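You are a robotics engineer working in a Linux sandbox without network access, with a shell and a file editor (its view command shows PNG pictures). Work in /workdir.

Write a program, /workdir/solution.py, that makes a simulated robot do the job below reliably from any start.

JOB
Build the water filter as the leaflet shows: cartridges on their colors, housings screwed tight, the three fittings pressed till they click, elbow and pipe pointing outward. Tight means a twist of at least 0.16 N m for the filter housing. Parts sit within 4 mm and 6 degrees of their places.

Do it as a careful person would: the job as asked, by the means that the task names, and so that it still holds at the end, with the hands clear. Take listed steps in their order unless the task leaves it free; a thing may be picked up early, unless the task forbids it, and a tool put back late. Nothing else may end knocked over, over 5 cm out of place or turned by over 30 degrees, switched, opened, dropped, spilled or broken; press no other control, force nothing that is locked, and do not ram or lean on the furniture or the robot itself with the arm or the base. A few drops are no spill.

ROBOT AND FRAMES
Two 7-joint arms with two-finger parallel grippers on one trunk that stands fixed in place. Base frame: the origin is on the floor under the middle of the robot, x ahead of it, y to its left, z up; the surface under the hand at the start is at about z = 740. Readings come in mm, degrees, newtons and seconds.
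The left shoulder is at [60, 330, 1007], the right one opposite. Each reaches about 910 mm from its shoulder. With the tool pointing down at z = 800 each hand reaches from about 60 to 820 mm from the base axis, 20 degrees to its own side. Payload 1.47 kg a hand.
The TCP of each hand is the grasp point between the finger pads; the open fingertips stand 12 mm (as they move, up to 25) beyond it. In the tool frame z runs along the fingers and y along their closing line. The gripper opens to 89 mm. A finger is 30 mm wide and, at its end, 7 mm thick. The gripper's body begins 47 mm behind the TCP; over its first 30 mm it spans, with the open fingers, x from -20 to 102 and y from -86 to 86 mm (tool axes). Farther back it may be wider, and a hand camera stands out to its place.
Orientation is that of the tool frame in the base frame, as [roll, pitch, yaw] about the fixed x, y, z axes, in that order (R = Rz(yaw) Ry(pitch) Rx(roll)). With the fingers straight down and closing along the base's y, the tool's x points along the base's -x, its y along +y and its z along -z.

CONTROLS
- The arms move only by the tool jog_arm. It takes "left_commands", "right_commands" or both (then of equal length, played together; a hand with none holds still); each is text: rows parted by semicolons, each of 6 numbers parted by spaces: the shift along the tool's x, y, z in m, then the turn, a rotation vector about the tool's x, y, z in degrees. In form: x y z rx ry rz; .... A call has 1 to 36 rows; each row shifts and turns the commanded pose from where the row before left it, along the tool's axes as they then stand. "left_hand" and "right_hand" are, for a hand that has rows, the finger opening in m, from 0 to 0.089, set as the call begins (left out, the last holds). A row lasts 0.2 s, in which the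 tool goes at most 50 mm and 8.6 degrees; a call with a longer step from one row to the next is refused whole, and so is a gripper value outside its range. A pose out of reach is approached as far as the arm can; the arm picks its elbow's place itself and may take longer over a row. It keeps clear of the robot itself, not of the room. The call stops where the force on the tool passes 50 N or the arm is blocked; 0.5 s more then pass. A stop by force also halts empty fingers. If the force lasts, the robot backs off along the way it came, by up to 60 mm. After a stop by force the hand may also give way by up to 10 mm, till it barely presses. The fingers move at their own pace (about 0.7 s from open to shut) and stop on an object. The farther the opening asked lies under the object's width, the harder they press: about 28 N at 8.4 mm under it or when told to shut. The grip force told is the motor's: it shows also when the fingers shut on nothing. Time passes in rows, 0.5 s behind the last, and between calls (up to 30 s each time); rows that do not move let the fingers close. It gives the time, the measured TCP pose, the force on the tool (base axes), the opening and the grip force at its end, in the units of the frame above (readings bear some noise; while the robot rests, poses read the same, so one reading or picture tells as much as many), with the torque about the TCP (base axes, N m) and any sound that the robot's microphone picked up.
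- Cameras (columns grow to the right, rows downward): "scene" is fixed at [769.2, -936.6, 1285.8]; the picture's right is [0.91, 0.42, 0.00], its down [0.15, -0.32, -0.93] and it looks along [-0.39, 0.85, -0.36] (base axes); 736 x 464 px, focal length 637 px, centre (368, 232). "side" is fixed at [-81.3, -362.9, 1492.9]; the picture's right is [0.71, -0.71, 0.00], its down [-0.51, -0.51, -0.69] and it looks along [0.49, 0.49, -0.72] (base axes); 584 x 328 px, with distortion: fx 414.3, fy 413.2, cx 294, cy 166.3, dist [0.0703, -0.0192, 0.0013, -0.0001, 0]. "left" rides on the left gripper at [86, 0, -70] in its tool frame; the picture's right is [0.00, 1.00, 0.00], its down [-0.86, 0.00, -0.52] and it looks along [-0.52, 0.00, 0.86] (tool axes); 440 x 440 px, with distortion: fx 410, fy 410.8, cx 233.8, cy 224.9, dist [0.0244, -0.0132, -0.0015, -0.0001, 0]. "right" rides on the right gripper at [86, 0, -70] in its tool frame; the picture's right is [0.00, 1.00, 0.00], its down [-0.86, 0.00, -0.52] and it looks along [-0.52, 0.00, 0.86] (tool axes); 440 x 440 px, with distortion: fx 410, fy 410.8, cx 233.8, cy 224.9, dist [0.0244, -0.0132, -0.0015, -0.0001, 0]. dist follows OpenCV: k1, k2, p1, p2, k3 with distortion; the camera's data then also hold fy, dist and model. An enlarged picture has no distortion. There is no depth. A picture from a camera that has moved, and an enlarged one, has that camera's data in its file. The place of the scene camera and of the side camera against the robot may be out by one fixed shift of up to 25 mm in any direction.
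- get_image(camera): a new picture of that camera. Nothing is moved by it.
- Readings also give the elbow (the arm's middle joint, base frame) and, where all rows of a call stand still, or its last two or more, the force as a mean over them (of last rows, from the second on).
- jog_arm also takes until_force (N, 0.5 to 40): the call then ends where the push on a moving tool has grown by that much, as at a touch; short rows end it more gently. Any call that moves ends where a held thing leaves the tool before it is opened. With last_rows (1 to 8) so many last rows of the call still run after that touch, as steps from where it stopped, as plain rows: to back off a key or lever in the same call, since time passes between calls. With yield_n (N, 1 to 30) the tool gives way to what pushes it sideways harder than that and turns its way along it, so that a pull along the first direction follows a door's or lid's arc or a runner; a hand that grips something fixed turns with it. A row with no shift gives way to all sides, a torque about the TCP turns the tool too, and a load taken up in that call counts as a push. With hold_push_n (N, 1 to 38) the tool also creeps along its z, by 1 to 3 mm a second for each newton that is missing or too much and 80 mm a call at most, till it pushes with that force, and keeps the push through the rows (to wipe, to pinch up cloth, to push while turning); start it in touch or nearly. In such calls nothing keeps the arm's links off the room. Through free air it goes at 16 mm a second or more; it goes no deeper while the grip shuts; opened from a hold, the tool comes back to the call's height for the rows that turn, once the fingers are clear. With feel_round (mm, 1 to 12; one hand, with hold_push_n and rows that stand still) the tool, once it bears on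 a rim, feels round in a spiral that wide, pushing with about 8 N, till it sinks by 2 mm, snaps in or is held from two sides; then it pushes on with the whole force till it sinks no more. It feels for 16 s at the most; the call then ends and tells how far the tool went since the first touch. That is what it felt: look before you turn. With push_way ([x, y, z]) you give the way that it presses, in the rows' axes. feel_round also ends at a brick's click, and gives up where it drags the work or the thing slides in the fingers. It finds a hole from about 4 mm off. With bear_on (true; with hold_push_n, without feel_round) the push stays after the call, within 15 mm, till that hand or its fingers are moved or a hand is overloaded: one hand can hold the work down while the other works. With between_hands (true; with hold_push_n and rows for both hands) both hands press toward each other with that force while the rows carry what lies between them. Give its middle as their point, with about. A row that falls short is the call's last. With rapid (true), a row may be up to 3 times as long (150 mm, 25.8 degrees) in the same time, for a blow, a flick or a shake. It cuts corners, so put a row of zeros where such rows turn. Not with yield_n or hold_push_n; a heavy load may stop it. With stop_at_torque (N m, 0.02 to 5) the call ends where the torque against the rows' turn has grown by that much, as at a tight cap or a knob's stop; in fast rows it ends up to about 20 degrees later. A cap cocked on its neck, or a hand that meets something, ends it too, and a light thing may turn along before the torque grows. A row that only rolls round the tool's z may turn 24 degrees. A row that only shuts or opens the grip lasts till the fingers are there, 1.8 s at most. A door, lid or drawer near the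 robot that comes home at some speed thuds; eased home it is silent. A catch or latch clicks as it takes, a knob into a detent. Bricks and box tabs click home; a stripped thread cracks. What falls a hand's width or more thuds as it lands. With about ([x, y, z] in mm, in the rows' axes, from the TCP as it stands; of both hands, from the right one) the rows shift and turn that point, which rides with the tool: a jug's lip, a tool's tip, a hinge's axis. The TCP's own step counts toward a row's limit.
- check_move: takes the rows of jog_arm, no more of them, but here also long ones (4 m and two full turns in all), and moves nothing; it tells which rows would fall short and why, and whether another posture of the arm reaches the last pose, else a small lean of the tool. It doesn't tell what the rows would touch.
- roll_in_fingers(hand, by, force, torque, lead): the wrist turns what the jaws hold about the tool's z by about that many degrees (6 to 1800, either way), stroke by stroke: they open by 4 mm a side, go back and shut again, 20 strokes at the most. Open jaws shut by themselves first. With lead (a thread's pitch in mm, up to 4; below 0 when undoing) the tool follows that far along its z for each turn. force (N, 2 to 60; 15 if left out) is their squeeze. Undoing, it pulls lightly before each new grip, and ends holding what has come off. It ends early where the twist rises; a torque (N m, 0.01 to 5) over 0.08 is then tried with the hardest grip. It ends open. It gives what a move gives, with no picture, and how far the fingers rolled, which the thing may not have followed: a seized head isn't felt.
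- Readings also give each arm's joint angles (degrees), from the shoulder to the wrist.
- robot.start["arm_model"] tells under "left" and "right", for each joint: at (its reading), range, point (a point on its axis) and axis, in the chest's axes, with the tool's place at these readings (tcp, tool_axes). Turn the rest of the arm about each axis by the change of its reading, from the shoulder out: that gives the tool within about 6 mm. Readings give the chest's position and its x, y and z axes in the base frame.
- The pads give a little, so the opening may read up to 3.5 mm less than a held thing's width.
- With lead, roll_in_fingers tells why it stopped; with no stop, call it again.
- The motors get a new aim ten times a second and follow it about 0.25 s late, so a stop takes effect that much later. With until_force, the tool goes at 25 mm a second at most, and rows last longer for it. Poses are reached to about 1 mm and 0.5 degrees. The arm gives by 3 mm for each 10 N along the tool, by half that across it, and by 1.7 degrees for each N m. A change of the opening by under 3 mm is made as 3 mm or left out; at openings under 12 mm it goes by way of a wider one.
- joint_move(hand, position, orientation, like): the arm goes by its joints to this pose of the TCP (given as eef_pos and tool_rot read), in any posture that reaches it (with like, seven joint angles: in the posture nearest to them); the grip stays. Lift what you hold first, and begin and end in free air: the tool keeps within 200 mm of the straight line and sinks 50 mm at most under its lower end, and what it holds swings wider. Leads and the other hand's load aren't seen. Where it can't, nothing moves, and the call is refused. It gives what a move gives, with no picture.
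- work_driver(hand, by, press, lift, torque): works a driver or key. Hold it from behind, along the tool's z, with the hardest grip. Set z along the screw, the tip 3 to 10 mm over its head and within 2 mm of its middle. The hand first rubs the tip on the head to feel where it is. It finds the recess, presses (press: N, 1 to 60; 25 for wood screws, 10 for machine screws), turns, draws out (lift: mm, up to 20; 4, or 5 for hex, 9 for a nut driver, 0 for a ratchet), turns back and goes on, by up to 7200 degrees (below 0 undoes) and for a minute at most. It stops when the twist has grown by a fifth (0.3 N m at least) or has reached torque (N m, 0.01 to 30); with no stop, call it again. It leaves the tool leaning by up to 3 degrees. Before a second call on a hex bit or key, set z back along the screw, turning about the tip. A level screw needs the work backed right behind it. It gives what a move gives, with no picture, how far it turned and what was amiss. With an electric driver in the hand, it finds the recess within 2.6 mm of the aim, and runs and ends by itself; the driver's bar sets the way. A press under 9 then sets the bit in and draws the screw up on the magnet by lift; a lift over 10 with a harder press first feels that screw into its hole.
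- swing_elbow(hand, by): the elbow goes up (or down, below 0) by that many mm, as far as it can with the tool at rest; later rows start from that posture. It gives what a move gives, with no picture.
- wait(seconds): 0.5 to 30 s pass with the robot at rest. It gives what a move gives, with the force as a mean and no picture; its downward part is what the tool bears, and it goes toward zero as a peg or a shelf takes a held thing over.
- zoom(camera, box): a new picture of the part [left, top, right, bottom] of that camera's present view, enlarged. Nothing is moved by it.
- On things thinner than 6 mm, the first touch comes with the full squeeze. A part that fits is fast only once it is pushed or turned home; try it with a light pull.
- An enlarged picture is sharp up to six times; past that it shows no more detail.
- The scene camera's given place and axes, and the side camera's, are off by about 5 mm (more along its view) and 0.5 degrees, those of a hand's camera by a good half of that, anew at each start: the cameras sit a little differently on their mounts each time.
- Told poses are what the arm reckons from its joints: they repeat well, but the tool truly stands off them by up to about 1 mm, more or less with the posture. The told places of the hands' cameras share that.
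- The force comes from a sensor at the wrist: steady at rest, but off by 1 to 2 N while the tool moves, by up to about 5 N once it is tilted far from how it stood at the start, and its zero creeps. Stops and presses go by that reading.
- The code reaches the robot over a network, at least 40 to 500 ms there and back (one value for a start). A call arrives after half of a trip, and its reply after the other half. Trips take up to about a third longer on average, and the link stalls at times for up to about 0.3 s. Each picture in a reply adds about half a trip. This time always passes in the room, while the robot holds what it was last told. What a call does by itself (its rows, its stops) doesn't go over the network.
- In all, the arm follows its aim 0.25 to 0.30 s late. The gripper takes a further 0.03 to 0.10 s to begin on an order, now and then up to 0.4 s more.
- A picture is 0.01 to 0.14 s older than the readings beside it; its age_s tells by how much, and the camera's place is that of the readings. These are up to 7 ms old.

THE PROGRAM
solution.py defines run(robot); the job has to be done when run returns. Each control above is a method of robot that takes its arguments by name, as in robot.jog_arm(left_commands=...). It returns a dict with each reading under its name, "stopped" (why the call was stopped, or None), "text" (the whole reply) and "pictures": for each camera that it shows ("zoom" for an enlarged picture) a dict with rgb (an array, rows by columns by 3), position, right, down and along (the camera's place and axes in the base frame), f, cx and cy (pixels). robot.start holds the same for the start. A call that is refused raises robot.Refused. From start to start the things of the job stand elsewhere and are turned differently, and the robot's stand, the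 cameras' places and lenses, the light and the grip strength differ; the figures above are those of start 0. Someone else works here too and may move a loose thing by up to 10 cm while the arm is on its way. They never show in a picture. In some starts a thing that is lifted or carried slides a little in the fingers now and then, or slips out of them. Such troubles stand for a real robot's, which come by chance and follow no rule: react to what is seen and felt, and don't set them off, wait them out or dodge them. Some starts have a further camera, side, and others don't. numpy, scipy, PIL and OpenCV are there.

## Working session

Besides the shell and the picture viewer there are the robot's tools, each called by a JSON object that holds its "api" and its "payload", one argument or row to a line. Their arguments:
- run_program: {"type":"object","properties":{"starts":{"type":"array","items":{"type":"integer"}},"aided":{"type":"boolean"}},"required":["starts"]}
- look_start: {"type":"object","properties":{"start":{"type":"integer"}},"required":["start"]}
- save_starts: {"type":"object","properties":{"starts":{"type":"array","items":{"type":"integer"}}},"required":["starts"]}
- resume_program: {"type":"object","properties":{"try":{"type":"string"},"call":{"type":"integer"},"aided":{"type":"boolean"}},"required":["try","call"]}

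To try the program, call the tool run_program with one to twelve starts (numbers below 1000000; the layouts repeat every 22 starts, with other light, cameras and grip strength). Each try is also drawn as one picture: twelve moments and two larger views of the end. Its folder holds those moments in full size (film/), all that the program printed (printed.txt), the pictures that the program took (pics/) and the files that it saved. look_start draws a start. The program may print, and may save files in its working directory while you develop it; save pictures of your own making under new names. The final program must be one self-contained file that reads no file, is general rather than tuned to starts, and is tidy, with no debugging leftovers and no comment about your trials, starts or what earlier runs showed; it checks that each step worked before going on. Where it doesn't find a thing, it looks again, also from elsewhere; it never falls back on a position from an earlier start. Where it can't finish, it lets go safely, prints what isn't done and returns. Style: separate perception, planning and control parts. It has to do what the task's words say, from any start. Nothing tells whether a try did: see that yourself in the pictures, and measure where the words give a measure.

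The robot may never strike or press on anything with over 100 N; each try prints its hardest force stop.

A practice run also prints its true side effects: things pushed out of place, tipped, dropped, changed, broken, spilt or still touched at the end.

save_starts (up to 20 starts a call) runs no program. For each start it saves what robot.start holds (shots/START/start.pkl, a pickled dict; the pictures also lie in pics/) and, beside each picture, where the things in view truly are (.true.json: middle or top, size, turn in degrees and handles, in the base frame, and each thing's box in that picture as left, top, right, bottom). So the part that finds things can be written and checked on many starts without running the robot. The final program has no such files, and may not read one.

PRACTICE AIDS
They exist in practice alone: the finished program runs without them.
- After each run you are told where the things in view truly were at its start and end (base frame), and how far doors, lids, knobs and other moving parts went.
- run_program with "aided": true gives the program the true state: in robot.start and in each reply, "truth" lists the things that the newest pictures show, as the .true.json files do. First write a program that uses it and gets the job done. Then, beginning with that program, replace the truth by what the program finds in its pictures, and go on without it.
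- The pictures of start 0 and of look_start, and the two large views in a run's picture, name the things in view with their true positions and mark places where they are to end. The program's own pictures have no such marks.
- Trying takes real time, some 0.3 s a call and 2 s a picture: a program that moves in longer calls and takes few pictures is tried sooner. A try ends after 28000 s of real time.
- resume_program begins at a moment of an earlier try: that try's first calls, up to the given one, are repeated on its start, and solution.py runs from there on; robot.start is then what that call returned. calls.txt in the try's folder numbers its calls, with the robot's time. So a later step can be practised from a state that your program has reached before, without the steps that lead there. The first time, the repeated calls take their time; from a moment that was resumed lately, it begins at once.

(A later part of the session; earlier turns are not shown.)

```bash
cd /workdir && ls -la . src dev && wc -l src/*.py
```

```text
.:
total 80
drwxr-xr-x  9 agent agent  4096 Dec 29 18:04 .
drwxr-xr-x 22 root  root   4096 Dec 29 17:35 ..
drwxr-xr-x  2 agent agent  4096 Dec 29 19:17 dev
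drwxr-xr-x  2 agent agent  4096 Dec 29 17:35 pics
drwxr-xr-x 23 agent agent  4096 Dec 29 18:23 runs
drwxr-xr-x 42 agent agent  4096 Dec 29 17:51 shots
-rw-r--r--  1 agent agent 37613 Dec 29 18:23 solution.py
drwxr-xr-x  2 agent agent  4096 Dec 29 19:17 src
drwxr-xr-x  3 agent agent  4096 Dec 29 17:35 start0
drwxr-xr-x  2 agent agent  4096 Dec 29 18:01 view

dev:
total 144
drwxr-xr-x 2 agent agent 4096 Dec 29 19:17 .
drwxr-xr-x 9 agent agent 4096 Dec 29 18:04 ..
-rw-r--r-- 1 agent agent 3342 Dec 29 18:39 ds.py
-rw-r--r-- 1 agent agent 1382 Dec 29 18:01 grip_view.py
-rw-r--r-- 1 agent agent  639 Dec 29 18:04 lib.py
-rw-r--r-- 1 agent agent 1468 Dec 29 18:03 meas.py
-rw-r--r-- 1 agent agent 1073 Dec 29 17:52 mini.py
-rw-r--r-- 1 agent agent 3785 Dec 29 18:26 mounts.pkl
-rw-r--r-- 1 agent agent  687 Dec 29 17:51 sheet.py
-rw-r--r-- 1 agent agent  522 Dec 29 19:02 t.py
-rw-r--r-- 1 agent agent 2589 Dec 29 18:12 t2.py
-rw-r--r-- 1 agent agent  866 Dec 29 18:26 t_cal.py
-rw-r--r-- 1 agent agent 1621 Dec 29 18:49 t_det.py
-rw-r--r-- 1 agent agent 2540 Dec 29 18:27 t_fing.py
-rw-r--r-- 1 agent agent 1058 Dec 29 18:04 t_kin.py
-rw-r--r-- 1 agent agent 3205 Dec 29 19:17 t_plan.py
-rw-r--r-- 1 agent agent 2680 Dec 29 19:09 world_22.pkl
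-rw-r--r-- 1 agent agent 2680 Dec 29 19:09 world_23.pkl
-rw-r--r-- 1 agent agent 2680 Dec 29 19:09 world_24.pkl
-rw-r--r-- 1 agent agent 2680 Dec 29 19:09 world_25.pkl
-rw-r--r-- 1 agent agent 2680 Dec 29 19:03 world_44.pkl
-rw-r--r-- 1 agent agent 2680 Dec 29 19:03 world_45.pkl
-rw-r--r-- 1 agent agent 2680 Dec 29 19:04 world_47.pkl
-rw-r--r-- 1 agent agent 2680 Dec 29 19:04 world_48.pkl
-rw-r--r-- 1 agent agent 2680 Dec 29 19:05 world_49.pkl
-rw-r--r-- 1 agent agent 2680 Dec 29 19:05 world_50.pkl
-rw-r--r-- 1 agent agent 2680 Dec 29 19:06 world_52.pkl
-rw-r--r-- 1 agent agent 2680 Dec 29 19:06 world_53.pkl
-rw-r--r-- 1 agent agent 2680 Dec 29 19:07 world_54.pkl
-rw-r--r-- 1 agent agent 2680 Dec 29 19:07 world_56.pkl
-rw-r--r-- 1 agent agent 2680 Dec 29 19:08 world_57.pkl
-rw-r--r-- 1 agent agent 2680 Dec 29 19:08 world_58.pkl
-rw-r--r-- 1 agent agent 1418 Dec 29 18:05 x_dims.py
-rw-r--r-- 1 agent agent 3297 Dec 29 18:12 x_phys.py
-rw-r--r-- 1 agent agent 1146 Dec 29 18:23 x_survey.py
-rw-r--r-- 1 agent agent 1020 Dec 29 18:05 xlib.py

src:
total 92
drwxr-xr-x 2 agent agent  4096 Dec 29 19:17 .
drwxr-xr-x 9 agent agent  4096 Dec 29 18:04 ..
-rw-r--r-- 1 agent agent   484 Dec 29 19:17 00_head.py
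-rw-r--r-- 1 agent agent 11838 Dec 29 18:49 10_geometry.py
-rw-r--r-- 1 agent agent  7685 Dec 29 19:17 20_kit.py
-rw-r--r-- 1 agent agent  7804 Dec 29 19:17 30_robot_model.py
-rw-r--r-- 1 agent agent 10199 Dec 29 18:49 40_vision.py
-rw-r--r-- 1 agent agent 11518 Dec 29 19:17 45_finder.py
-rw-r--r-- 1 agent agent 21483 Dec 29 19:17 50_planning.py
-rw-r--r-- 1 agent agent  3938 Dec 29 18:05 60_control.py
   16 src/00_head.py
  266 src/10_geometry.py
  169 src/20_kit.py
  156 src/30_robot_model.py
  205 src/40_vision.py
  242 src/45_finder.py
  427 src/50_planning.py
  100 src/60_control.py
 1581 total
```

```bash
cd /workdir && cat src/00_head.py src/10_geometry.py src/20_kit.py
```

```text
"""Builds the water filter with two arms.

Parts of this file: geometry, the kit's models, the robot's model, perception,
planning, control and the job itself. Lengths are in mm, angles in degrees
unless a name says otherwise, and a pose is a 4 x 4 matrix.
"""
import copy
import itertools
from dataclasses import dataclass, field, replace
from functools import lru_cache

import cv2
import numpy as np
from scipy.spatial import distance
from scipy.spatial.transform import Rotation


# =============================================================================
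# Geometry
# =============================================================================

X, Y, Z = np.eye(3)


def unit(v):
    v = np.asarray(v, float)
    return v / np.maximum(np.linalg.norm(v, axis=-1, keepdims=True), 1e-12)


def make_pose(rotation=None, position=(0, 0, 0)):
    pose = np.eye(4)
    if rotation is not None:
        pose[:3, :3] = rotation
    pose[:3, 3] = position
    return pose


def shift(x, y=None, z=None):
    return make_pose(position=x if y is None else (x, y, z))


def turn(axis, degrees, about=(0, 0, 0)):
    rotation = Rotation.from_rotvec(unit(axis) * np.radians(degrees)).as_matrix()
    return make_pose(rotation, np.asarray(about) - rotation @ about)


def inverse(pose):
    return np.linalg.inv(pose)


def apply(pose, points):
    """Points moved by one pose, or by a stack of poses (then one set per pose)."""
    points = np.asarray(points, float)
    if pose.ndim == 2:
        return points @ pose[:3, :3].T + pose[:3, 3]
    return points @ pose[:, :3, :3].transpose(0, 2, 1) + pose[:, None, :3, 3]


def rotation_vector(rotation):
    return Rotation.from_matrix(rotation).as_rotvec()


def angle_between(a, b):
    return np.degrees(np.arccos(np.clip(unit(a) @ unit(b), -1, 1)))


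def heading(v):
    return np.degrees(np.arctan2(v[1], v[0]))


def wrap(degrees):
    return (degrees + 180) % 360 - 180


def level(degrees):
    """The horizontal unit vector with this heading."""
    return np.array([np.cos(np.radians(degrees)), np.sin(np.radians(degrees)), 0])


def perpendicular(axis):
    return unit(np.cross(axis, X if abs(axis[0]) < 0.8 else Y))


def nudged(pose, step, pivot):
    """The pose turned by step[3:] (radians) about the pivot, then shifted by step[:3]."""
    rotation = Rotation.from_rotvec(step[3:]).as_matrix()
    return make_pose(rotation, pivot - rotation @ pivot + step[:3]) @ pose


def difference(pose, reference, local_point):
    """The step for nudged() that leads from the reference to the pose."""
    return np.r_[apply(pose, local_point) - apply(reference, local_point),
                 rotation_vector(pose[:3, :3] @ reference[:3, :3].T)]


def thinned(items, count):
    """At most `count` of the items, evenly picked."""
    return items[np.linspace(0, len(items) - 1, min(count, len(items))).round().astype(int)]


def ramp(value, zero, one):
    return np.clip((value - zero) / (one - zero), 0, 1)


def interpolate(start, end, count):
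    """count poses on the straight way from start (left out) to end."""
    step = difference(end, start, np.zeros(3))
    return [nudged(start, step * k / count, start[:3, 3]) for k in range(1, count + 1)]


class Box:
    def __init__(self, low, high, pose=None):
        low, high = np.array(low, float), np.array(high, float)
        self.half = np.abs(high - low) / 2
        self.pose = (np.eye(4) if pose is None else pose) @ shift((low + high) / 2)
        self.centre, self.reach = self.pose[:3, 3], np.linalg.norm(self.half)

    def moved(self, pose):
        return Box(-self.half, self.half, pose @ self.pose)

    def distance(self, points):
        over = np.abs((points - self.centre) @ self.pose[:3, :3]) - self.half
        outside = np.maximum(over, 0)
        return np.sqrt((outside * outside).sum(-1)) + np.minimum(over.max(-1), 0)

    def hides(self, points, eye):
        start = (points - self.centre) @ self.pose[:3, :3]
        ray = (eye - points) @ self.pose[:3, :3] + 1e-9
        one, other = (-self.half - start) / ray, (self.half - start) / ray
        enter, leave = np.minimum(one, other).max(-1), np.maximum(one, other).min(-1)
        return (enter < leave) & (leave > 0) & (enter < 1)

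    def surface(self, spacing):
        axes = [np.linspace(-h, h, int(np.ceil(2 * h / spacing)) + 1) for h in self.half]
        grid = np.stack(np.meshgrid(*axes), -1).reshape(-1, 3)
        return apply(self.pose, grid[(np.abs(grid) >= self.half - 1e-6).any(1)])


class Cylinder:
    def __init__(self, start, end, radius):
        self.start, self.end = np.array(start, float), np.array(end, float)
        self.radius, self.axis = radius, unit(self.end - self.start)
        self.centre = (self.start + self.end) / 2
        self.half = np.linalg.norm(self.end - self.start) / 2
        self.reach = np.hypot(self.half, radius)

    def moved(self, pose):
        return Cylinder(apply(pose, self.start), apply(pose, self.end), self.radius)

    def distance(self, points):
        offset = points - self.centre
        along = offset @ self.axis
        radial = np.sqrt(np.maximum((offset * offset).sum(-1) - along ** 2, 0)) - self.radius
        axial = np.abs(along) - self.half
        return (np.hypot(np.maximum(radial, 0), np.maximum(axial, 0))
                + np.minimum(np.maximum(radial, axial), 0))

    def hides(self, points, eye):
        start, ray = points - self.centre, eye - points
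        height, climb = start @ self.axis, ray @ self.axis + 1e-9
        a = np.maximum((ray * ray).sum(-1) - climb ** 2, 1e-9)
        b = (start * ray).sum(-1) - height * climb
        square = b * b - a * ((start * start).sum(-1) - height ** 2 - self.radius ** 2)
        root = np.sqrt(np.maximum(square, 0))
        one, other = (-self.half - height) / climb, (self.half - height) / climb
        enter = np.maximum((-b - root) / a, np.minimum(one, other))
        leave = np.minimum((-b + root) / a, np.maximum(one, other))
        return (square > 0) & (enter < leave) & (leave > 0) & (enter < 1)

    def surface(self, spacing):
        u = perpendicular(self.axis)
        angles = np.linspace(0, 2 * np.pi, max(6, int(2 * np.pi * self.radius / spacing)), False)
        ring = self.radius * (np.outer(np.cos(angles), u)
                              + np.outer(np.sin(angles), np.cross(self.axis, u)))
        middles = np.linspace(self.start, self.end, int(np.ceil(2 * self.half / spacing)) + 1)
        return (middles[:, None] + ring).reshape(-1, 3)


class Shape:
    """A rigid thing: the solids that fill it and the edges that a camera sees on it.

    Edges are fixed ones (rims and straight lines) and the outlines of cones,
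    which depend on the viewpoint.
    """

    def __init__(self, spacing, solids, spots=None):
        self.spacing, self.solids = spacing, solids
        self.points = np.vstack([solid.surface(2.5 * spacing) for solid in solids])
        self.middle = (self.points.min(0) + self.points.max(0)) / 2
        self.zones = self.points[:1]            # points spread evenly over the shape
        while len(self.zones) < 8:
            gaps = np.linalg.norm(self.points[:, None] - self.zones, axis=2).min(1)
            self.zones = np.vstack([self.zones, self.points[gaps.argmax()]])
        if spots is None:
            spots = np.vstack([Cylinder(s.start + 0.2 * (s.end - s.start), s.end - 0.2 * (s.end - s.start),
                                        0.6 * s.radius).surface(4 * spacing) for s in solids])
        self.spots = np.array(spots, float)     # points that show the thing's own colour
        self.fixed = np.zeros((0, 3, 3))        # point, tangent, way out of the material
        self.cones = np.zeros((0, 8))           # centre, axis, radius, slope
        self.bands = np.zeros((0, 9))           # opaque cones: start, axis, length, radii

    def lathe(self, profile, origin=(0, 0, 0), axis=Z, clear=()):
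        """Adds a surface of revolution.

        The profile lists (radius, height, shows as a rim), with the material on
        its left. Segments named in `clear` are transparent.
        """
        origin, axis = np.array(origin, float), unit(axis)
        u = perpendicular(axis)
        corners = np.array([p[:2] for p in profile], float)
        steps = np.diff(corners, axis=0)
        normals = unit(np.c_[steps[:, 1], -steps[:, 0]])
        for k, (radius, height, is_rim) in enumerate(profile):
            if is_rim:
                count = max(12, int(2 * np.pi * radius / self.spacing))
                angles = np.linspace(0, 2 * np.pi, count, False)
                out = np.outer(np.cos(angles), u) + np.outer(np.sin(angles), np.cross(axis, u))
                free = unit(normals[max(k - 1, 0):k + 1].sum(0))
                self._add_fixed(origin + height * axis + radius * out, np.cross(axis, out),
                                free[0] * out + free[1] * axis)
        for k, ((r0, h0), (r1, h1)) in enumerate(zip(corners, corners[1:])):
            if k not in clear:
                band = np.r_[origin + h0 * axis, axis, (h1 - h0) or 0.01, r0, r1]
                self.bands = np.vstack([self.bands, band])
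            if h1 - h0 >= 2 and abs(r1 - r0) < 2 * (h1 - h0):
                count = max(1, round((h1 - h0) / self.spacing))
                for t in (np.arange(count) + 0.5) / count:
                    self.cones = np.vstack([self.cones, np.r_[
                        origin + (h0 + t * (h1 - h0)) * axis, axis,
                        r0 + t * (r1 - r0), (r1 - r0) / (h1 - h0)]])

    def line(self, start, end, free, spacing=None):
        start, end = np.array(start, float), np.array(end, float)
        count = max(1, int(np.linalg.norm(end - start) / (spacing or self.spacing)))
        points = start + np.outer((np.arange(count) + 0.5) / count, end - start)
        self._add_fixed(points, unit(end - start) + 0 * points, unit(free) + 0 * points)

    def polygon(self, corners, up=Z, spacing=None):
        """Adds the edges of a face whose corners run anticlockwise about `up`."""
        corners = np.array(corners, float)
        for start, end in zip(corners, np.roll(corners, -1, axis=0)):
            self.line(start, end, np.cross(unit(end - start), up) + up, spacing)

    def _add_fixed(self, points, tangents, free):
        self.fixed = np.concatenate([self.fixed, np.stack([points, tangents, free], 1)])

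    def edges(self, eye):
        """Points and tangents of the edges that show from `eye` (in the shape's frame)."""
        centre, axis = self.cones[:, :3], self.cones[:, 3:6]
        radius, slope = self.cones[:, 6:7], self.cones[:, 7:8]
        height = ((eye - centre) * axis).sum(1, keepdims=True)
        aside = eye - centre - height * axis
        cosine = (radius + slope * height) / (np.linalg.norm(aside, axis=1, keepdims=True) + 1e-9)
        sine = np.sqrt(np.maximum(1 - cosine ** 2, 0))
        found = [self.fixed]
        for side in (1, -1):
            out = cosine * unit(aside) + side * sine * np.cross(axis, unit(aside))
            outline = np.stack([centre + radius * out, unit(axis + slope * out), out], 1)
            found.append(outline[np.abs(cosine[:, 0]) < 0.95])
        points, tangents, free = np.concatenate(found).transpose(1, 0, 2)
        shown = ~self.hides(points + 0.3 * free, eye)
        return points[shown], tangents[shown]

    def hides(self, points, eye):
        start, axis = self.bands[:, :3], self.bands[:, 3:6]
        length, r0, r1 = self.bands[:, 6:].T
        ray = eye - points
        height, climb = points @ axis.T - (start * axis).sum(1), ray @ axis.T
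        slope = (r1 - r0) / length
        radius, growth = r0 + slope * height, slope * climb
        a = (ray * ray).sum(1)[:, None] - climb ** 2 - growth ** 2 + 1e-9
        b = (points * ray).sum(1)[:, None] - ray @ start.T - height * climb - radius * growth
        c = ((points ** 2).sum(1)[:, None] - 2 * points @ start.T + (start ** 2).sum(1)
             - height ** 2 - radius ** 2)
        square = b * b - a * c
        root = np.sqrt(np.maximum(square, 0))
        hidden = np.zeros(len(points), bool)
        for t in ((-b - root) / a, (-b + root) / a):
            part = (height + t * climb) / length
            hidden |= ((square > 0) & (t > 0) & (t < 1) & (part >= 0) & (part <= 1)).any(1)
        return hidden


# =============================================================================
# The kit's models
# =============================================================================
# A part's frame has its origin in the middle of the end that meets the base,
# z along its axis and x toward its barb or spout. The base's frame lies on its
# plate, with x from IN to OUT and y from the pins to the sockets. The board's
# frame lies on its top, with x toward the risers' holders and y toward the
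# leaflet. The leaflet's frame lies under the middle of its lower edge.

TABLE_TOP = 740.0
TABLE_RIM = 32.0                    # of bare table on the robot's side of the board
BOARD_THICKNESS = 12.0
BOARD_HALF = np.array([420.0, 165.0])
BASE_HALF = np.array([140.0, 70.0])
BASE_THICKNESS = 32.0
NECK_HEIGHT = 12.0
PIN_HEIGHT = 13.0
RISER_DEPTH = 16.0
SOCKETS = [np.array([x, 26.0, 0]) for x in (-88, 0, 88)]
PINS = {"elbow": np.array([-115.0, -47, 0]), "knob": np.array([0.0, -47, 0]),
        "pipe": np.array([115.0, -47, 0])}
RISER_HOLDERS = [np.array([205.0, y, 0]) for y in (-30, 40, 110)]
PIPE_HOLDER = np.array([300.0, -60, 0])
HOLDER_HEIGHT = 22.0


def rectangle(half, height=0.0):
    return [(x * half[0], y * half[1], height) for x, y in ((-1, -1), (1, -1), (1, 1), (-1, 1))]


def base_shape():
    solids = [Box((*-BASE_HALF, -BASE_THICKNESS), (*BASE_HALF, 0))]
    solids += [Cylinder(socket, socket + NECK_HEIGHT * Z, 24.5) for socket in SOCKETS]
    solids += [Cylinder(pin, pin + PIN_HEIGHT * Z, 5) for pin in PINS.values()]
    shape = Shape(3.0, solids, [(x, y, 0) for x in (44, -44, 130, -130) for y in (0, 60, -62)])
    shape.polygon(rectangle(BASE_HALF), spacing=7)
    for socket in SOCKETS:
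        shape.lathe([(24.3, 0, 0), (24.3, 11.4, 0), (20.3, 11.4, 1), (20.3, 0, 0), (7.1, 0, 1),
                     (7.1, -12, 0)], socket)
    for pin in PINS.values():
        shape.lathe([(5, 0, 0), (5, 12, 0), (4, 13, 1), (0, 13, 0)], pin)
    return shape


def holder_shape():
    shape = Shape(2.5, [Cylinder((0, 0, 0), HOLDER_HEIGHT * Z, 15.5)])
    shape.lathe([(15.4, 0, 0), (15.4, 21, 0), (14.6, 22, 0), (11.4, 22, 1), (11.4, 0, 0)])
    return shape


def board_shape():
    solids = [Box((*-BOARD_HALF, -BOARD_THICKNESS), (*BOARD_HALF, 0))]
    solids += [Cylinder(place, place + 16 * Z, 12.5) for place in RISER_HOLDERS]
    solids.append(Cylinder(PIPE_HOLDER, PIPE_HOLDER + HOLDER_HEIGHT * Z, 15.5))
    shape = Shape(12.0, solids, [(x, y, 0) for x in range(-400, 401, 100) for y in (-150, 0, 150)])
    shape.polygon(rectangle(BOARD_HALF))
    return shape


def leaflet_shape():
    face = shift(0, 0, 3) @ turn(X, 62)
    discs = [(52, 61, 0), (95, 61, 0), (138, 61, 0)]
    solids = [Box((-212, 0, -6), (212, 297, 0), face), Box((-210, 45, -70), (210, 220, 0), face),
              Box((-213, -5, 0), (213, 195, 4))]
    shape = Shape(10.0, solids, apply(face, [discs[1], discs[0], discs[2], (-118, 83, 0),
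                                             (-96, 75, 0), (-73, 66, 0)]))
    for corners in ([(-210, 0, 0), (210, 0, 0), (210, 297, 0), (-210, 297, 0)],
                    [(27, 12, 0), (163, 12, 0), (163, 83, 0), (27, 83, 0)]):
        shape.polygon(apply(face, corners), face[:3, 2])
    shape.spacing = 3.0
    for disc in discs:
        shape.lathe([(14, 0, 1), (0, 0, 0)], apply(face, disc), face[:3, 2])
    return shape


def riser_shape():
    shape = Shape(2.0, [Cylinder((0, 0, 0), 68 * Z, 7)])
    shape.lathe([(4.3, 5, 0), (4.3, 0, 1), (5.8, 0, 0), (7, 1.2, 1), (7, 66.8, 1), (5.8, 68, 0),
                 (4.3, 68, 1), (4.3, 63, 0)])
    return shape


def cartridge_shape():
    shape = Shape(3.0, [Cylinder((0, 0, 0), 80 * Z, 20)])
    shape.lathe([(8, 10, 0), (8, 1.5, 1), (9.5, 0, 0), (19.7, 0.3, 1), (19.7, 79.7, 1),
                 (9.5, 80, 0), (8, 78.5, 1), (8, 70, 0)])
    return shape


def housing_shape():
    shape = Shape(3.0, [Cylinder((0, 0, 0), 16 * Z, 28.5), Cylinder(16 * Z, 93 * Z, 27.7),
                        Cylinder(93 * Z, 110 * Z, 17)])
    shape.lathe([(25.5, 0, 0), (28.3, 0, 1), (28.3, 16, 1), (27.7, 16, 0), (27.7, 84, 1),
                 (27.7, 89, 1), (24, 93, 1), (16.9, 93, 0), (16.9, 108, 0), (14.7, 110, 1),
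                 (0, 110, 0)], clear=(3,))
    return shape


def knob_shape():
    shape = Shape(2.0, [Cylinder((0, 0, 0), 24 * Z, 14)])
    shape.lathe([(5.2, 8, 0), (5.2, 1.2, 1), (6.4, 0, 0), (13.9, 0.3, 1), (13.9, 21, 1),
                 (11, 24, 1), (0, 24, 0)])
    return shape


def elbow_shape():
    barb = 24.5 * Z
    shape = Shape(2.0, [Cylinder((0, 0, 0), 34 * Z, 12), Cylinder(barb + 12 * X, barb + 29 * X, 6.2),
                        Cylinder(barb + 29 * X, barb + 35 * X, 4.5)])
    shape.lathe([(5.2, 8, 0), (5.2, 1.2, 1), (6.4, 0, 0), (11.9, 0.3, 1), (11.9, 14, 1),
                 (11.9, 32, 1), (10, 34, 1), (0, 34, 0)])
    shape.lathe([(5.4, 11, 0), (5.4, 21, 0), (6.4, 21, 0), (5, 27, 0), (6.4, 27, 0), (4, 35, 1),
                 (0, 35, 0)], barb, X)
    return shape


def pipe_shape():
    def arc(centre, radius, headings):
        return [np.array(centre) + radius * level(angle)[[0, 2, 1]] for angle in headings]

    path = np.array([40 * Z, *arc((22, 0, 103), 22, (180, 157, 135, 112, 90)),
                     *arc((43, 0, 113), 12, (90, 60, 30, 0)), (55, 0, 100)])
    tube = [Cylinder(path[a], path[b], 4.9) for a, b in itertools.pairwise((0, 1, 3, 5, 6, 8, 10))]
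    shape = Shape(2.5, [Cylinder((0, 0, 0), 40 * Z, 11), *tube])
    shape.lathe([(5.2, 8, 0), (5.2, 1.2, 0), (6.4, 0, 0), (10.9, 0.3, 1), (10.9, 14, 1),
                 (10.9, 38.2, 1), (9.5, 40, 0), (0, 40, 0)])
    for start, end in itertools.pairwise(path):
        shape.lathe([(4.8, 0, 0), (4.8, np.linalg.norm(end - start), 0)], start, end - start)
    shape.lathe([(4.8, -1, 0), (4.8, 0, 1), (0, 0, 0)], path[-1], -Z)
    return shape


@dataclass(eq=False)
class Kind:
    """What a thing looks like, how it can rest on a level top, and where it may be held."""
    name: str
    shape: Shape
    colour: str
    rests: tuple
    rare_rests: tuple = ()
    holds: tuple = ()               # heights on the part for the pads' lowest corner
    round: bool = False             # the same however it is turned about its axis
    reversible: bool = False        # the same with either end up

    @property
    def length(self):
        return self.shape.points[:, 2].max()


UPRIGHT, LYING, UPTURNED = np.eye(4), turn(Y, -90), turn(X, 180)
BOARD = Kind("board", board_shape(), "green", (UPRIGHT,))
LEAFLET = Kind("leaflet", leaflet_shape(), "blue", (UPRIGHT,))
BASE = Kind("base", base_shape(), "white", (UPRIGHT,))
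HOLDER = Kind("holder", holder_shape(), "green", (UPRIGHT,), round=True)
RISER = Kind("riser", riser_shape(), "yellow", (UPRIGHT, LYING), holds=(40, 33, 48, 20),
             round=True, reversible=True)
CARTRIDGES = {colour: Kind(f"{colour} cartridge", cartridge_shape(), colour, (UPRIGHT, LYING),
                           holds=(46, 34, 58, 22), round=True, reversible=True)
              for colour in ("orange", "black", "white")}
HOUSING = Kind("housing", housing_shape(), "blue", (LYING, UPRIGHT), (UPTURNED,),
               holds=(95, 62, 50, 72, 38), round=True)
KNOB = Kind("knob", knob_shape(), "red", (UPRIGHT, LYING, UPTURNED), holds=(3, 8, 13), round=True)
ELBOW = Kind("elbow", elbow_shape(), "blue",
             (turn(Y, 12) @ turn(X, 90), turn(Y, 12) @ turn(X, -90), UPRIGHT), (UPTURNED,),
             holds=(3, 7, 12, 18))
PIPE = Kind("pipe", pipe_shape(), "steel", (turn(X, 94), turn(X, -94)), (UPRIGHT,),
            holds=(94, 43, 4, 14, 24, 55))
PARTS = [HOUSING] * 3 + [RISER] * 3 + [KNOB, ELBOW, *CARTRIDGES.values(), PIPE]
```

```bash
cd /workdir && cat src/30_robot_model.py src/40_vision.py
```

```text
# =============================================================================
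# The robot's model
# =============================================================================

HANDS = ("left", "right")
FULL_OPENING = 89.0
FINGERS_DOWN = make_pose(np.diag([-1.0, 1.0, -1.0]))
CAMERA_IN_TOOL = shift(86, 0, -70) @ turn(Y, -31.13) @ turn(Z, 90)


def linkage_angle(opening):
    """How far the fingers' links (55 mm long) lean outward, in radians."""
    return np.arcsin((opening / 2 - 9.0) / 55.0)


def fingertip(opening):
    """How far the fingertips stand beyond the TCP."""
    return 55.0 * np.cos(linkage_angle(opening)) - 30.0


def _bar(start, end, width, thickness):
    """A link in the tool's y-z plane."""
    start, end = np.r_[0, start], np.r_[0, end]
    along = unit(end - start)
    frame = make_pose(np.c_[X, np.cross(along, X), along], start)
    size = np.linalg.norm(end - start)
    return Box((-width / 2, -thickness / 2, -3), (width / 2, thickness / 2, size + 3), frame)


@lru_cache(maxsize=None)
def finger_solids(opening):
    """Both pads first, then the other links of the fingers, in the tool frame."""
    gap, tip, lean = opening / 2, fingertip(opening), linkage_angle(opening)
    elbow = np.array([35, -91]) + 47 * np.array([np.sin(lean + 0.55), np.cos(lean + 0.55)])
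    finger = [Box((-16, gap, tip - 38), (16, gap + 7, tip)),
              Box((-8, gap + 7, tip - 45), (8, gap + 13.5, tip - 12)),
              _bar((20, -76), (gap + 11, tip - 46), 32, 12),
              _bar((gap + 11, tip - 46), (gap + 26, tip - 61), 18, 16),
              _bar(elbow, (gap + 26, tip - 61), 14, 14),
              _bar((35, -91), elbow, 14, 14)]
    return [solid for link in finger for solid in (link, link.moved(turn(Z, 180)))]


def finger_shape(opening):
    """The edges of the fingertips that the hand's own camera sees against the room."""
    gap, tip = opening / 2, fingertip(opening)
    shape = Shape(0.7, finger_solids(round(opening))[:2], spots=[])
    for side in (1, -1):
        mirror = np.array([1, side, 1])
        for start, end, free in (((-14.45, gap, tip - 5), (-14.45, gap, tip - 22), -X),
                                 ((-10.5, gap, tip - 1.5), (10.5, gap, tip - 1.5), Z),
                                 ((13.55, gap + 2.8, tip), (13.55, gap + 6, tip), Z),
                                 ((16.1, gap + 6.7, tip - 3), (16.1, gap + 6.7, tip - 16), Y)):
            shape.line(mirror * start, mirror * end, mirror * free)
    return shape


PALM_SOLIDS = [Box((-27, -52, -80), (27, 52, -43)), Box((-37, -50, -150), (37, 50, -80)),
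               Box((-57, -19, -126), (-34, 19, -79)),
               Box((-14, -14, -27), (14, 14, 1), CAMERA_IN_TOOL),
               Cylinder((30, 0, -125), (85, 0, -85), 7), Cylinder((0, 0, -150), (0, 0, -180), 52)]


@lru_cache(maxsize=None)
def hand_points(opening):
    """Points on the fingertips, and on the rest of the hand, in the tool frame."""
    links = finger_solids(opening)
    body = [*links[4:], *PALM_SOLIDS]
    points = np.vstack([solid.surface(20) for solid in body])
    outside = np.all([solid.distance(points) > -0.5 for solid in body], axis=0)
    return (np.vstack([s.surface(8) for s in links[:2]] + [s.surface(16) for s in links[2:4]]),
            points[outside])


class Chain:
    """The kinematics of one arm; joint angles are in radians, in stacks of seven."""

    LINK_RADIUS = 62.0

    def __init__(self, model, chest):
        self.zero = np.radians(model["at"])
        self.low, self.high = np.radians(model["range"]).T
        self.axes = unit(np.array(model["axis"]) @ chest[:3, :3].T)
        self.points = apply(chest, model["point"])
        tool = Rotation.from_matrix(np.array(model["tool_axes"]).T).as_matrix()
        self.tool = chest @ make_pose(tool, model["tcp"])
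        self.shoulder = self.points[0]
        self._skew = np.array([np.cross(np.eye(3), axis) for axis in self.axes])

    def forward(self, joints):
        """The tool's poses, and each joint's place and axis."""
        change = np.atleast_2d(joints) - self.zero
        count = len(change)
        rotation, position = np.tile(np.eye(3), (count, 1, 1)), np.zeros((count, 3))
        points, axes = np.empty((count, 7, 3)), np.empty((count, 7, 3))
        for k, skew in enumerate(self._skew):
            points[:, k] = rotation @ self.points[k] + position
            axes[:, k] = rotation @ self.axes[k]
            angle = change[:, k, None, None]
            step = np.eye(3) + np.sin(angle) * skew + (1 - np.cos(angle)) * (skew @ skew)
            rotation = rotation @ step
            position = points[:, k] - rotation @ self.points[k]
        frames = np.tile(np.eye(4), (count, 1, 1))
        frames[:, :3, :3], frames[:, :3, 3] = rotation, position
        return frames @ self.tool, points, axes

    def postures(self, targets, swivel=0.0):
        """Elbow-up joint angles that reach the targets, and whether they do."""
        wrists = targets[:, :3, 3] - 250 * targets[:, :3, 2] - self.shoulder
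        joints = np.tile(np.radians([0, -10, swivel, 110, 0, 80, 0]), (len(targets), 1))
        joints[:, 0] = np.arctan2(wrists[:, 1], wrists[:, 0]) * self.axes[0, 2] - joints[:, 2]
        tools, _, axes = self.forward(joints)
        wanted = targets[:, :3, 1] - axes[:, 6] * (targets[:, :3, 1] * axes[:, 6]).sum(1)[:, None]
        joints[:, 6] = np.arctan2((np.cross(tools[:, :3, 1], wanted) * axes[:, 6]).sum(1),
                                  (tools[:, :3, 1] * wanted).sum(1))
        joints, _ = self.follow(joints, targets, rounds=8, free_roll=True)
        joints[:, 6] = np.radians(wrap(np.degrees(joints[:, 6])))
        return self.follow(joints, targets)

    def follow(self, joints, targets, rounds=6, free_roll=False):
        """Joint angles near the given ones that reach the targets, and whether they do."""
        joints = np.array(np.atleast_2d(joints), float)
        slack = np.r_[np.zeros(6), 9.0 * free_roll]
        for round_ in range(rounds + 1):
            tools, points, axes = self.forward(joints)
            error = np.c_[(targets[:, :3, 3] - tools[:, :3, 3]) / 300, rotation_vector(
                targets[:, :3, :3] @ tools[:, :3, :3].transpose(0, 2, 1))]
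            size = np.linalg.norm(error, axis=1)
            if round_ == rounds or size.max() < 1e-3:
                return joints, size < 4e-3
            rows = np.concatenate([np.cross(axes, tools[:, None, :3, 3] - points) / 300, axes], 2)
            damped = rows.transpose(0, 2, 1) @ rows + 3e-4 * np.eye(6)
            step = (rows @ np.linalg.solve(damped, error[:, :, None]))[:, :, 0]
            step /= np.maximum(1, np.abs(step).max(1, keepdims=True) / 0.5)
            joints = np.clip(joints + step, self.low - slack, self.high + slack)

    def spare(self, joints):
        """How many degrees the joint nearest to its limit has left."""
        return np.degrees(np.minimum(joints - self.low, self.high - joints).min(-1))

    def link_points(self, joints):
        """Middles of spheres of LINK_RADIUS that cover the arm from the shoulder to the hand."""
        tools, points, _ = self.forward(joints)
        flange = tools[:, :3, 3] - 200 * tools[:, :3, 2]
        knots = [points[:, 1], points[:, 3], points[:, 5], points[:, 6], flange]
        return np.stack([a + t * (b - a) for a, b, count in zip(knots, knots[1:], (4, 6, 2, 1))
                         for t in np.arange(1, count + 1) / count], 1)


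    def solids(self, joints):
        """Solids that cover the arm and its hand."""
        tool = self.forward(joints)[0][0]
        knots = [self.shoulder, *self.link_points(joints)[0]]
        return ([Cylinder(a, b, self.LINK_RADIUS + 10) for a, b in itertools.pairwise(knots)]
                + [Box((-60, -90, -200), (115, 90, 25), tool)])

# =============================================================================
# Perception: pictures and the fitting of edges
# =============================================================================

HUES = {"blue": (130, 30, 0.4), "green": (-160, 35, 0.16), "red": (-24, 16, 0.5),
        "orange": (-63, 12, 0.6), "yellow": (-83, 9, 0.7)}    # angle, width, least chroma


class Camera:
    """How a hand's camera really sits, and which tones grey things have in its pictures."""

    def __init__(self):
        self.correction = np.eye(4)
        self.grey = np.array([5.1, 0, 0], np.float32)


class View:
    """One picture of a hand's camera, freed of distortion."""

    def __init__(self, picture, camera, tool, opening):
        self.camera, self.tool, self.opening = camera, tool, opening
        self.focal, self.centre = picture["f"], np.array([picture["cx"], picture["cy"]]) - 0.5
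        self.rgb, self.size = picture["rgb"], np.array(picture["rgb"].shape[1::-1])
        if "dist" in picture:
            told, plain = (np.array([[self.focal, 0, self.centre[0]], [0, fy, self.centre[1]], Z])
                           for fy in (picture.get("fy", self.focal), self.focal))
            grid = cv2.initUndistortRectifyMap(told, np.array(picture["dist"], float), None, plain,
                                               tuple(self.size), cv2.CV_32FC1)
            self.rgb = cv2.remap(self.rgb, *grid, cv2.INTER_CUBIC, borderMode=cv2.BORDER_REPLICATE)
        self.fingers = [link.moved(tool) for link in finger_solids(round(opening))[:6]]
        self._tones = {}

    @property
    def pose(self):
        return self.tool @ CAMERA_IN_TOOL @ self.camera.correction

    @property
    def eye(self):
        return self.pose[:3, 3]

    def project(self, points):
        """The points' pixels and depths."""
        pose = self.pose
        local = (points - pose[:3, 3]) @ pose[:3, :3]
        depth = np.maximum(local[..., 2], 1.0)
        return local[..., :2] * (self.focal / depth[..., None]) + self.centre, depth

    def shows(self, points, screens=(), border=4):
        """Which points lie in the picture, hidden by neither the fingers nor the screens."""
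        pixels, _ = self.project(points)
        shown = ((pixels > border) & (pixels < self.size - 1 - border)).all(-1)
        if shown.any():
            eye, middle = self.eye, points[shown].mean(0)
            spread = np.linalg.norm(points[shown] - middle, axis=1).max()
            sight = Cylinder(eye, middle, spread)
            for screen in [*self.fingers, *screens]:
                if sight.distance(screen.centre) < screen.reach + spread:
                    shown &= ~screen.hides(points, eye)
        return shown

    def tones(self, blur):
        """Log brightness and two log colour ratios, so that shade changes only the first."""
        if blur not in self._tones:
            smooth = cv2.GaussianBlur(self.rgb.astype(np.float32), (0, 0), blur)
            red, green, blue = np.log(smooth + 10).transpose(2, 0, 1)
            self._tones[blur] = np.dstack([(red + green + blue) / 3, red - green,
                                           blue - (red + green) / 2])
        return self._tones[blur]

    def likeness(self, colour):
        """For each pixel, from 0 to 1, how well it has this colour."""
        light, redness, blueness = (self.tones(1.0) - self.camera.grey).transpose(2, 0, 1)
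        chroma = np.hypot(redness, blueness)
        if colour in HUES:
            angle, width, least = HUES[colour]
            off = np.abs(wrap(np.degrees(np.arctan2(blueness, redness)) - angle))
            return ramp(off, 1.6 * width, width) * ramp(chroma, 0.5 * least, least)
        bright = {"white": ramp(light, -1.2, -0.7), "black": ramp(light, -0.4, -0.9), "steel": 1}
        return bright[colour] * ramp(chroma, 0.45, 0.3) * (1 - 0.8 * self.likeness("green"))


def sample(image, pixels):
    """The image's values at an array of pixels of shape (rows, columns, 2)."""
    pixels = np.ascontiguousarray(pixels, np.float32)
    return cv2.remap(image, pixels, None, cv2.INTER_LINEAR, borderMode=cv2.BORDER_REPLICATE)


@dataclass
class Matches:
    """A shape's edge points, each with the line in a picture on which it was found."""
    view: View
    points: np.ndarray
    normals: np.ndarray
    goals: np.ndarray
    strength: np.ndarray

    def misses(self, pose):
        """How far each point lies from its line, in mm, and how a world shift changes that."""
        points, camera = apply(pose, self.points), self.view.pose
        pixels, depth = self.view.project(points)
        local = (points - camera[:3, 3]) @ camera[:3, :3]
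        slope = np.c_[self.normals, -(self.normals * local[:, :2]).sum(1) / depth]
        miss = (self.goals - (pixels * self.normals).sum(1)) * depth / self.view.focal
        return miss, slope @ camera[:3, :3].T, points


def match_edges(view, shape, pose, spread, screens=()):
    """Looks across each of the shape's edges for a step in the picture, about `spread` mm far."""
    if not view.shows(apply(pose, shape.fixed[::4, 0])).any():
        return None
    local, tangents = shape.edges(apply(inverse(pose), view.eye))
    shown = view.shows(apply(pose, local), screens)
    if shown.sum() < 6:
        return None
    local, tangents = local[shown], tangents[shown]
    pixels, depth = view.project(apply(pose, local))
    along = unit(view.project(apply(pose, local + 0.1 * tangents))[0] - pixels)
    normals = np.c_[along[:, 1], -along[:, 0]]
    scale = view.focal / np.median(depth)
    width = max(spread * scale, 1.2)
    blur = float(min((0.7, 1.0, 1.6, 2.5), key=lambda blur: abs(blur - 0.2 * width)))
    pitch = max(0.5, blur / 2)
    offsets = np.arange(-np.ceil(2.5 * width / pitch) - 2, np.ceil(2.5 * width / pitch) + 3) * pitch
    across = pixels[:, None] + offsets[:, None] * normals[:, None]
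    tones, lane = view.tones(blur), np.clip(0.6 * scale, 1.0, 3.0)
    profile = sum(sample(tones, across + k * lane * along[:, None]) for k in (-1, 0, 1)) / 3
    slope = (profile[:, 2:] - profile[:, :-2]) * np.array([0.7, 1, 1]) / (2 * pitch)
    step = np.linalg.norm(slope, axis=2) * 2.5 * np.hypot(blur, 0.9)
    before, middle, after = step[:, :-2], step[:, 1:-1], step[:, 2:]
    strength = middle ** 2 / (middle ** 2 + 0.12 ** 2) * (middle >= np.maximum(before, after))
    merit = strength * middle ** 0.3 * np.exp(-0.5 * (offsets[2:-2] / width) ** 2)
    best = np.arange(len(local)), merit.argmax(1)
    bend = np.maximum(2 * middle[best] - before[best] - after[best], 1e-6)
    found = offsets[2:-2][best[1]] + pitch * np.clip(0.5 * (after - before)[best] / bend, -1, 1)
    return Matches(view, local, normals, (pixels * normals).sum(1) + found, strength[best])


@dataclass
class Belief:
    """A pose with its uncertainty along and about the axes of a frame (mm, then degrees)."""
    pose: np.ndarray
    sigma: tuple
    axes: np.ndarray = field(default_factory=lambda: np.eye(3))

    def information(self):
        frame = np.kron(np.eye(2), self.axes)
        return frame @ np.diag(np.r_[self.sigma[:3], np.radians(self.sigma[3:])] ** -2.0) @ frame.T


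def fit_pose(shape, belief, views, spreads, screens=(), start=None):
    """Lays the shape's edges on those in the pictures, looking less far in each round."""
    pose, prior = belief.pose if start is None else start, belief.information()
    for spread in spreads:
        found = [m for m in (match_edges(v, shape, pose, spread, screens) for v in views) if m]
        for tolerance in (1.0, 0.7, 0.5):
            pivot = apply(pose, shape.middle)
            normal, pull = prior.copy(), prior @ difference(belief.pose, pose, shape.middle)
            for matches in found:
                miss, slope, points = matches.misses(pose)
                rows = np.c_[slope, np.cross(points - pivot, slope)]
                noise = 0.3 + np.linalg.norm(pivot - matches.view.eye) / 300
                outlier = miss / (tolerance * max(spread, noise))
                weight = (matches.strength / (1 + outlier ** 2) ** 2
                          * min(1, 80 / len(miss)) / noise ** 2)
                normal += rows.T @ (rows * weight[:, None])
                pull += rows.T @ (miss * weight)
            pose = nudged(pose, np.linalg.solve(normal, pull), pivot)
    return pose


def edge_support(shape, pose, views, screens=()):
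    """How well the pictures bear out the shape's edges in all its zones, and how many were tried."""
    sums, counts = np.zeros((2, len(shape.zones)))
    for view in views:
        tolerance = 0.4 + np.linalg.norm(apply(pose, shape.middle) - view.eye) / 400
        matches = match_edges(view, shape, pose, tolerance, screens)
        if matches:
            zone = np.linalg.norm(matches.points[:, None] - shape.zones, axis=2).argmin(1)
            np.add.at(sums, zone, matches.strength * np.exp(-0.5 * (matches.misses(pose)[0] / tolerance) ** 2))
            np.add.at(counts, zone, 1)
    if not counts.any():
        return 0.0, 0
    means = (sums + 0.5) / (counts + 2)
    return float(np.exp(np.average(np.log(means), weights=np.sqrt(counts)))), int(counts.sum())


def calibrate(camera, views):
    """Learns the camera's grey from the table, and its true place from the hand's own fingers."""
    tones = np.vstack([view.tones(1.0)[::5, ::5].reshape(-1, 3) for view in views])
    bright = tones[tones[:, 0] > np.percentile(tones[:, 0], 50)]
    plain = bright[(np.abs(bright[:, 1:] - [0.04, -0.1]) < [0.15, 0.3]).all(1)]
    if len(plain) > 100:
        camera.grey = np.median(plain, axis=0)

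    camera.correction = np.eye(4)
    own = [copy.copy(view) for view in views]
    for view in own:
        view.tool, view.fingers = np.eye(4), []
    shape = finger_shape(np.median([view.opening for view in views]))
    belief = Belief(np.eye(4), (3, 3, 3, 0.25, 0.25, 0.25))
    fits = [fit_pose(shape, belief, own, (2.5, 1.5, 0.8, 0.4), start=shift(offset))
            for offset in (0 * X, 3 * X, -3 * X, 3 * Y, -3 * Y, 4 * Z, -4 * Z)]
    seen = max(fits, key=lambda pose: edge_support(shape, pose, own))
    camera.correction = inverse(CAMERA_IN_TOOL) @ inverse(seen) @ CAMERA_IN_TOOL
```

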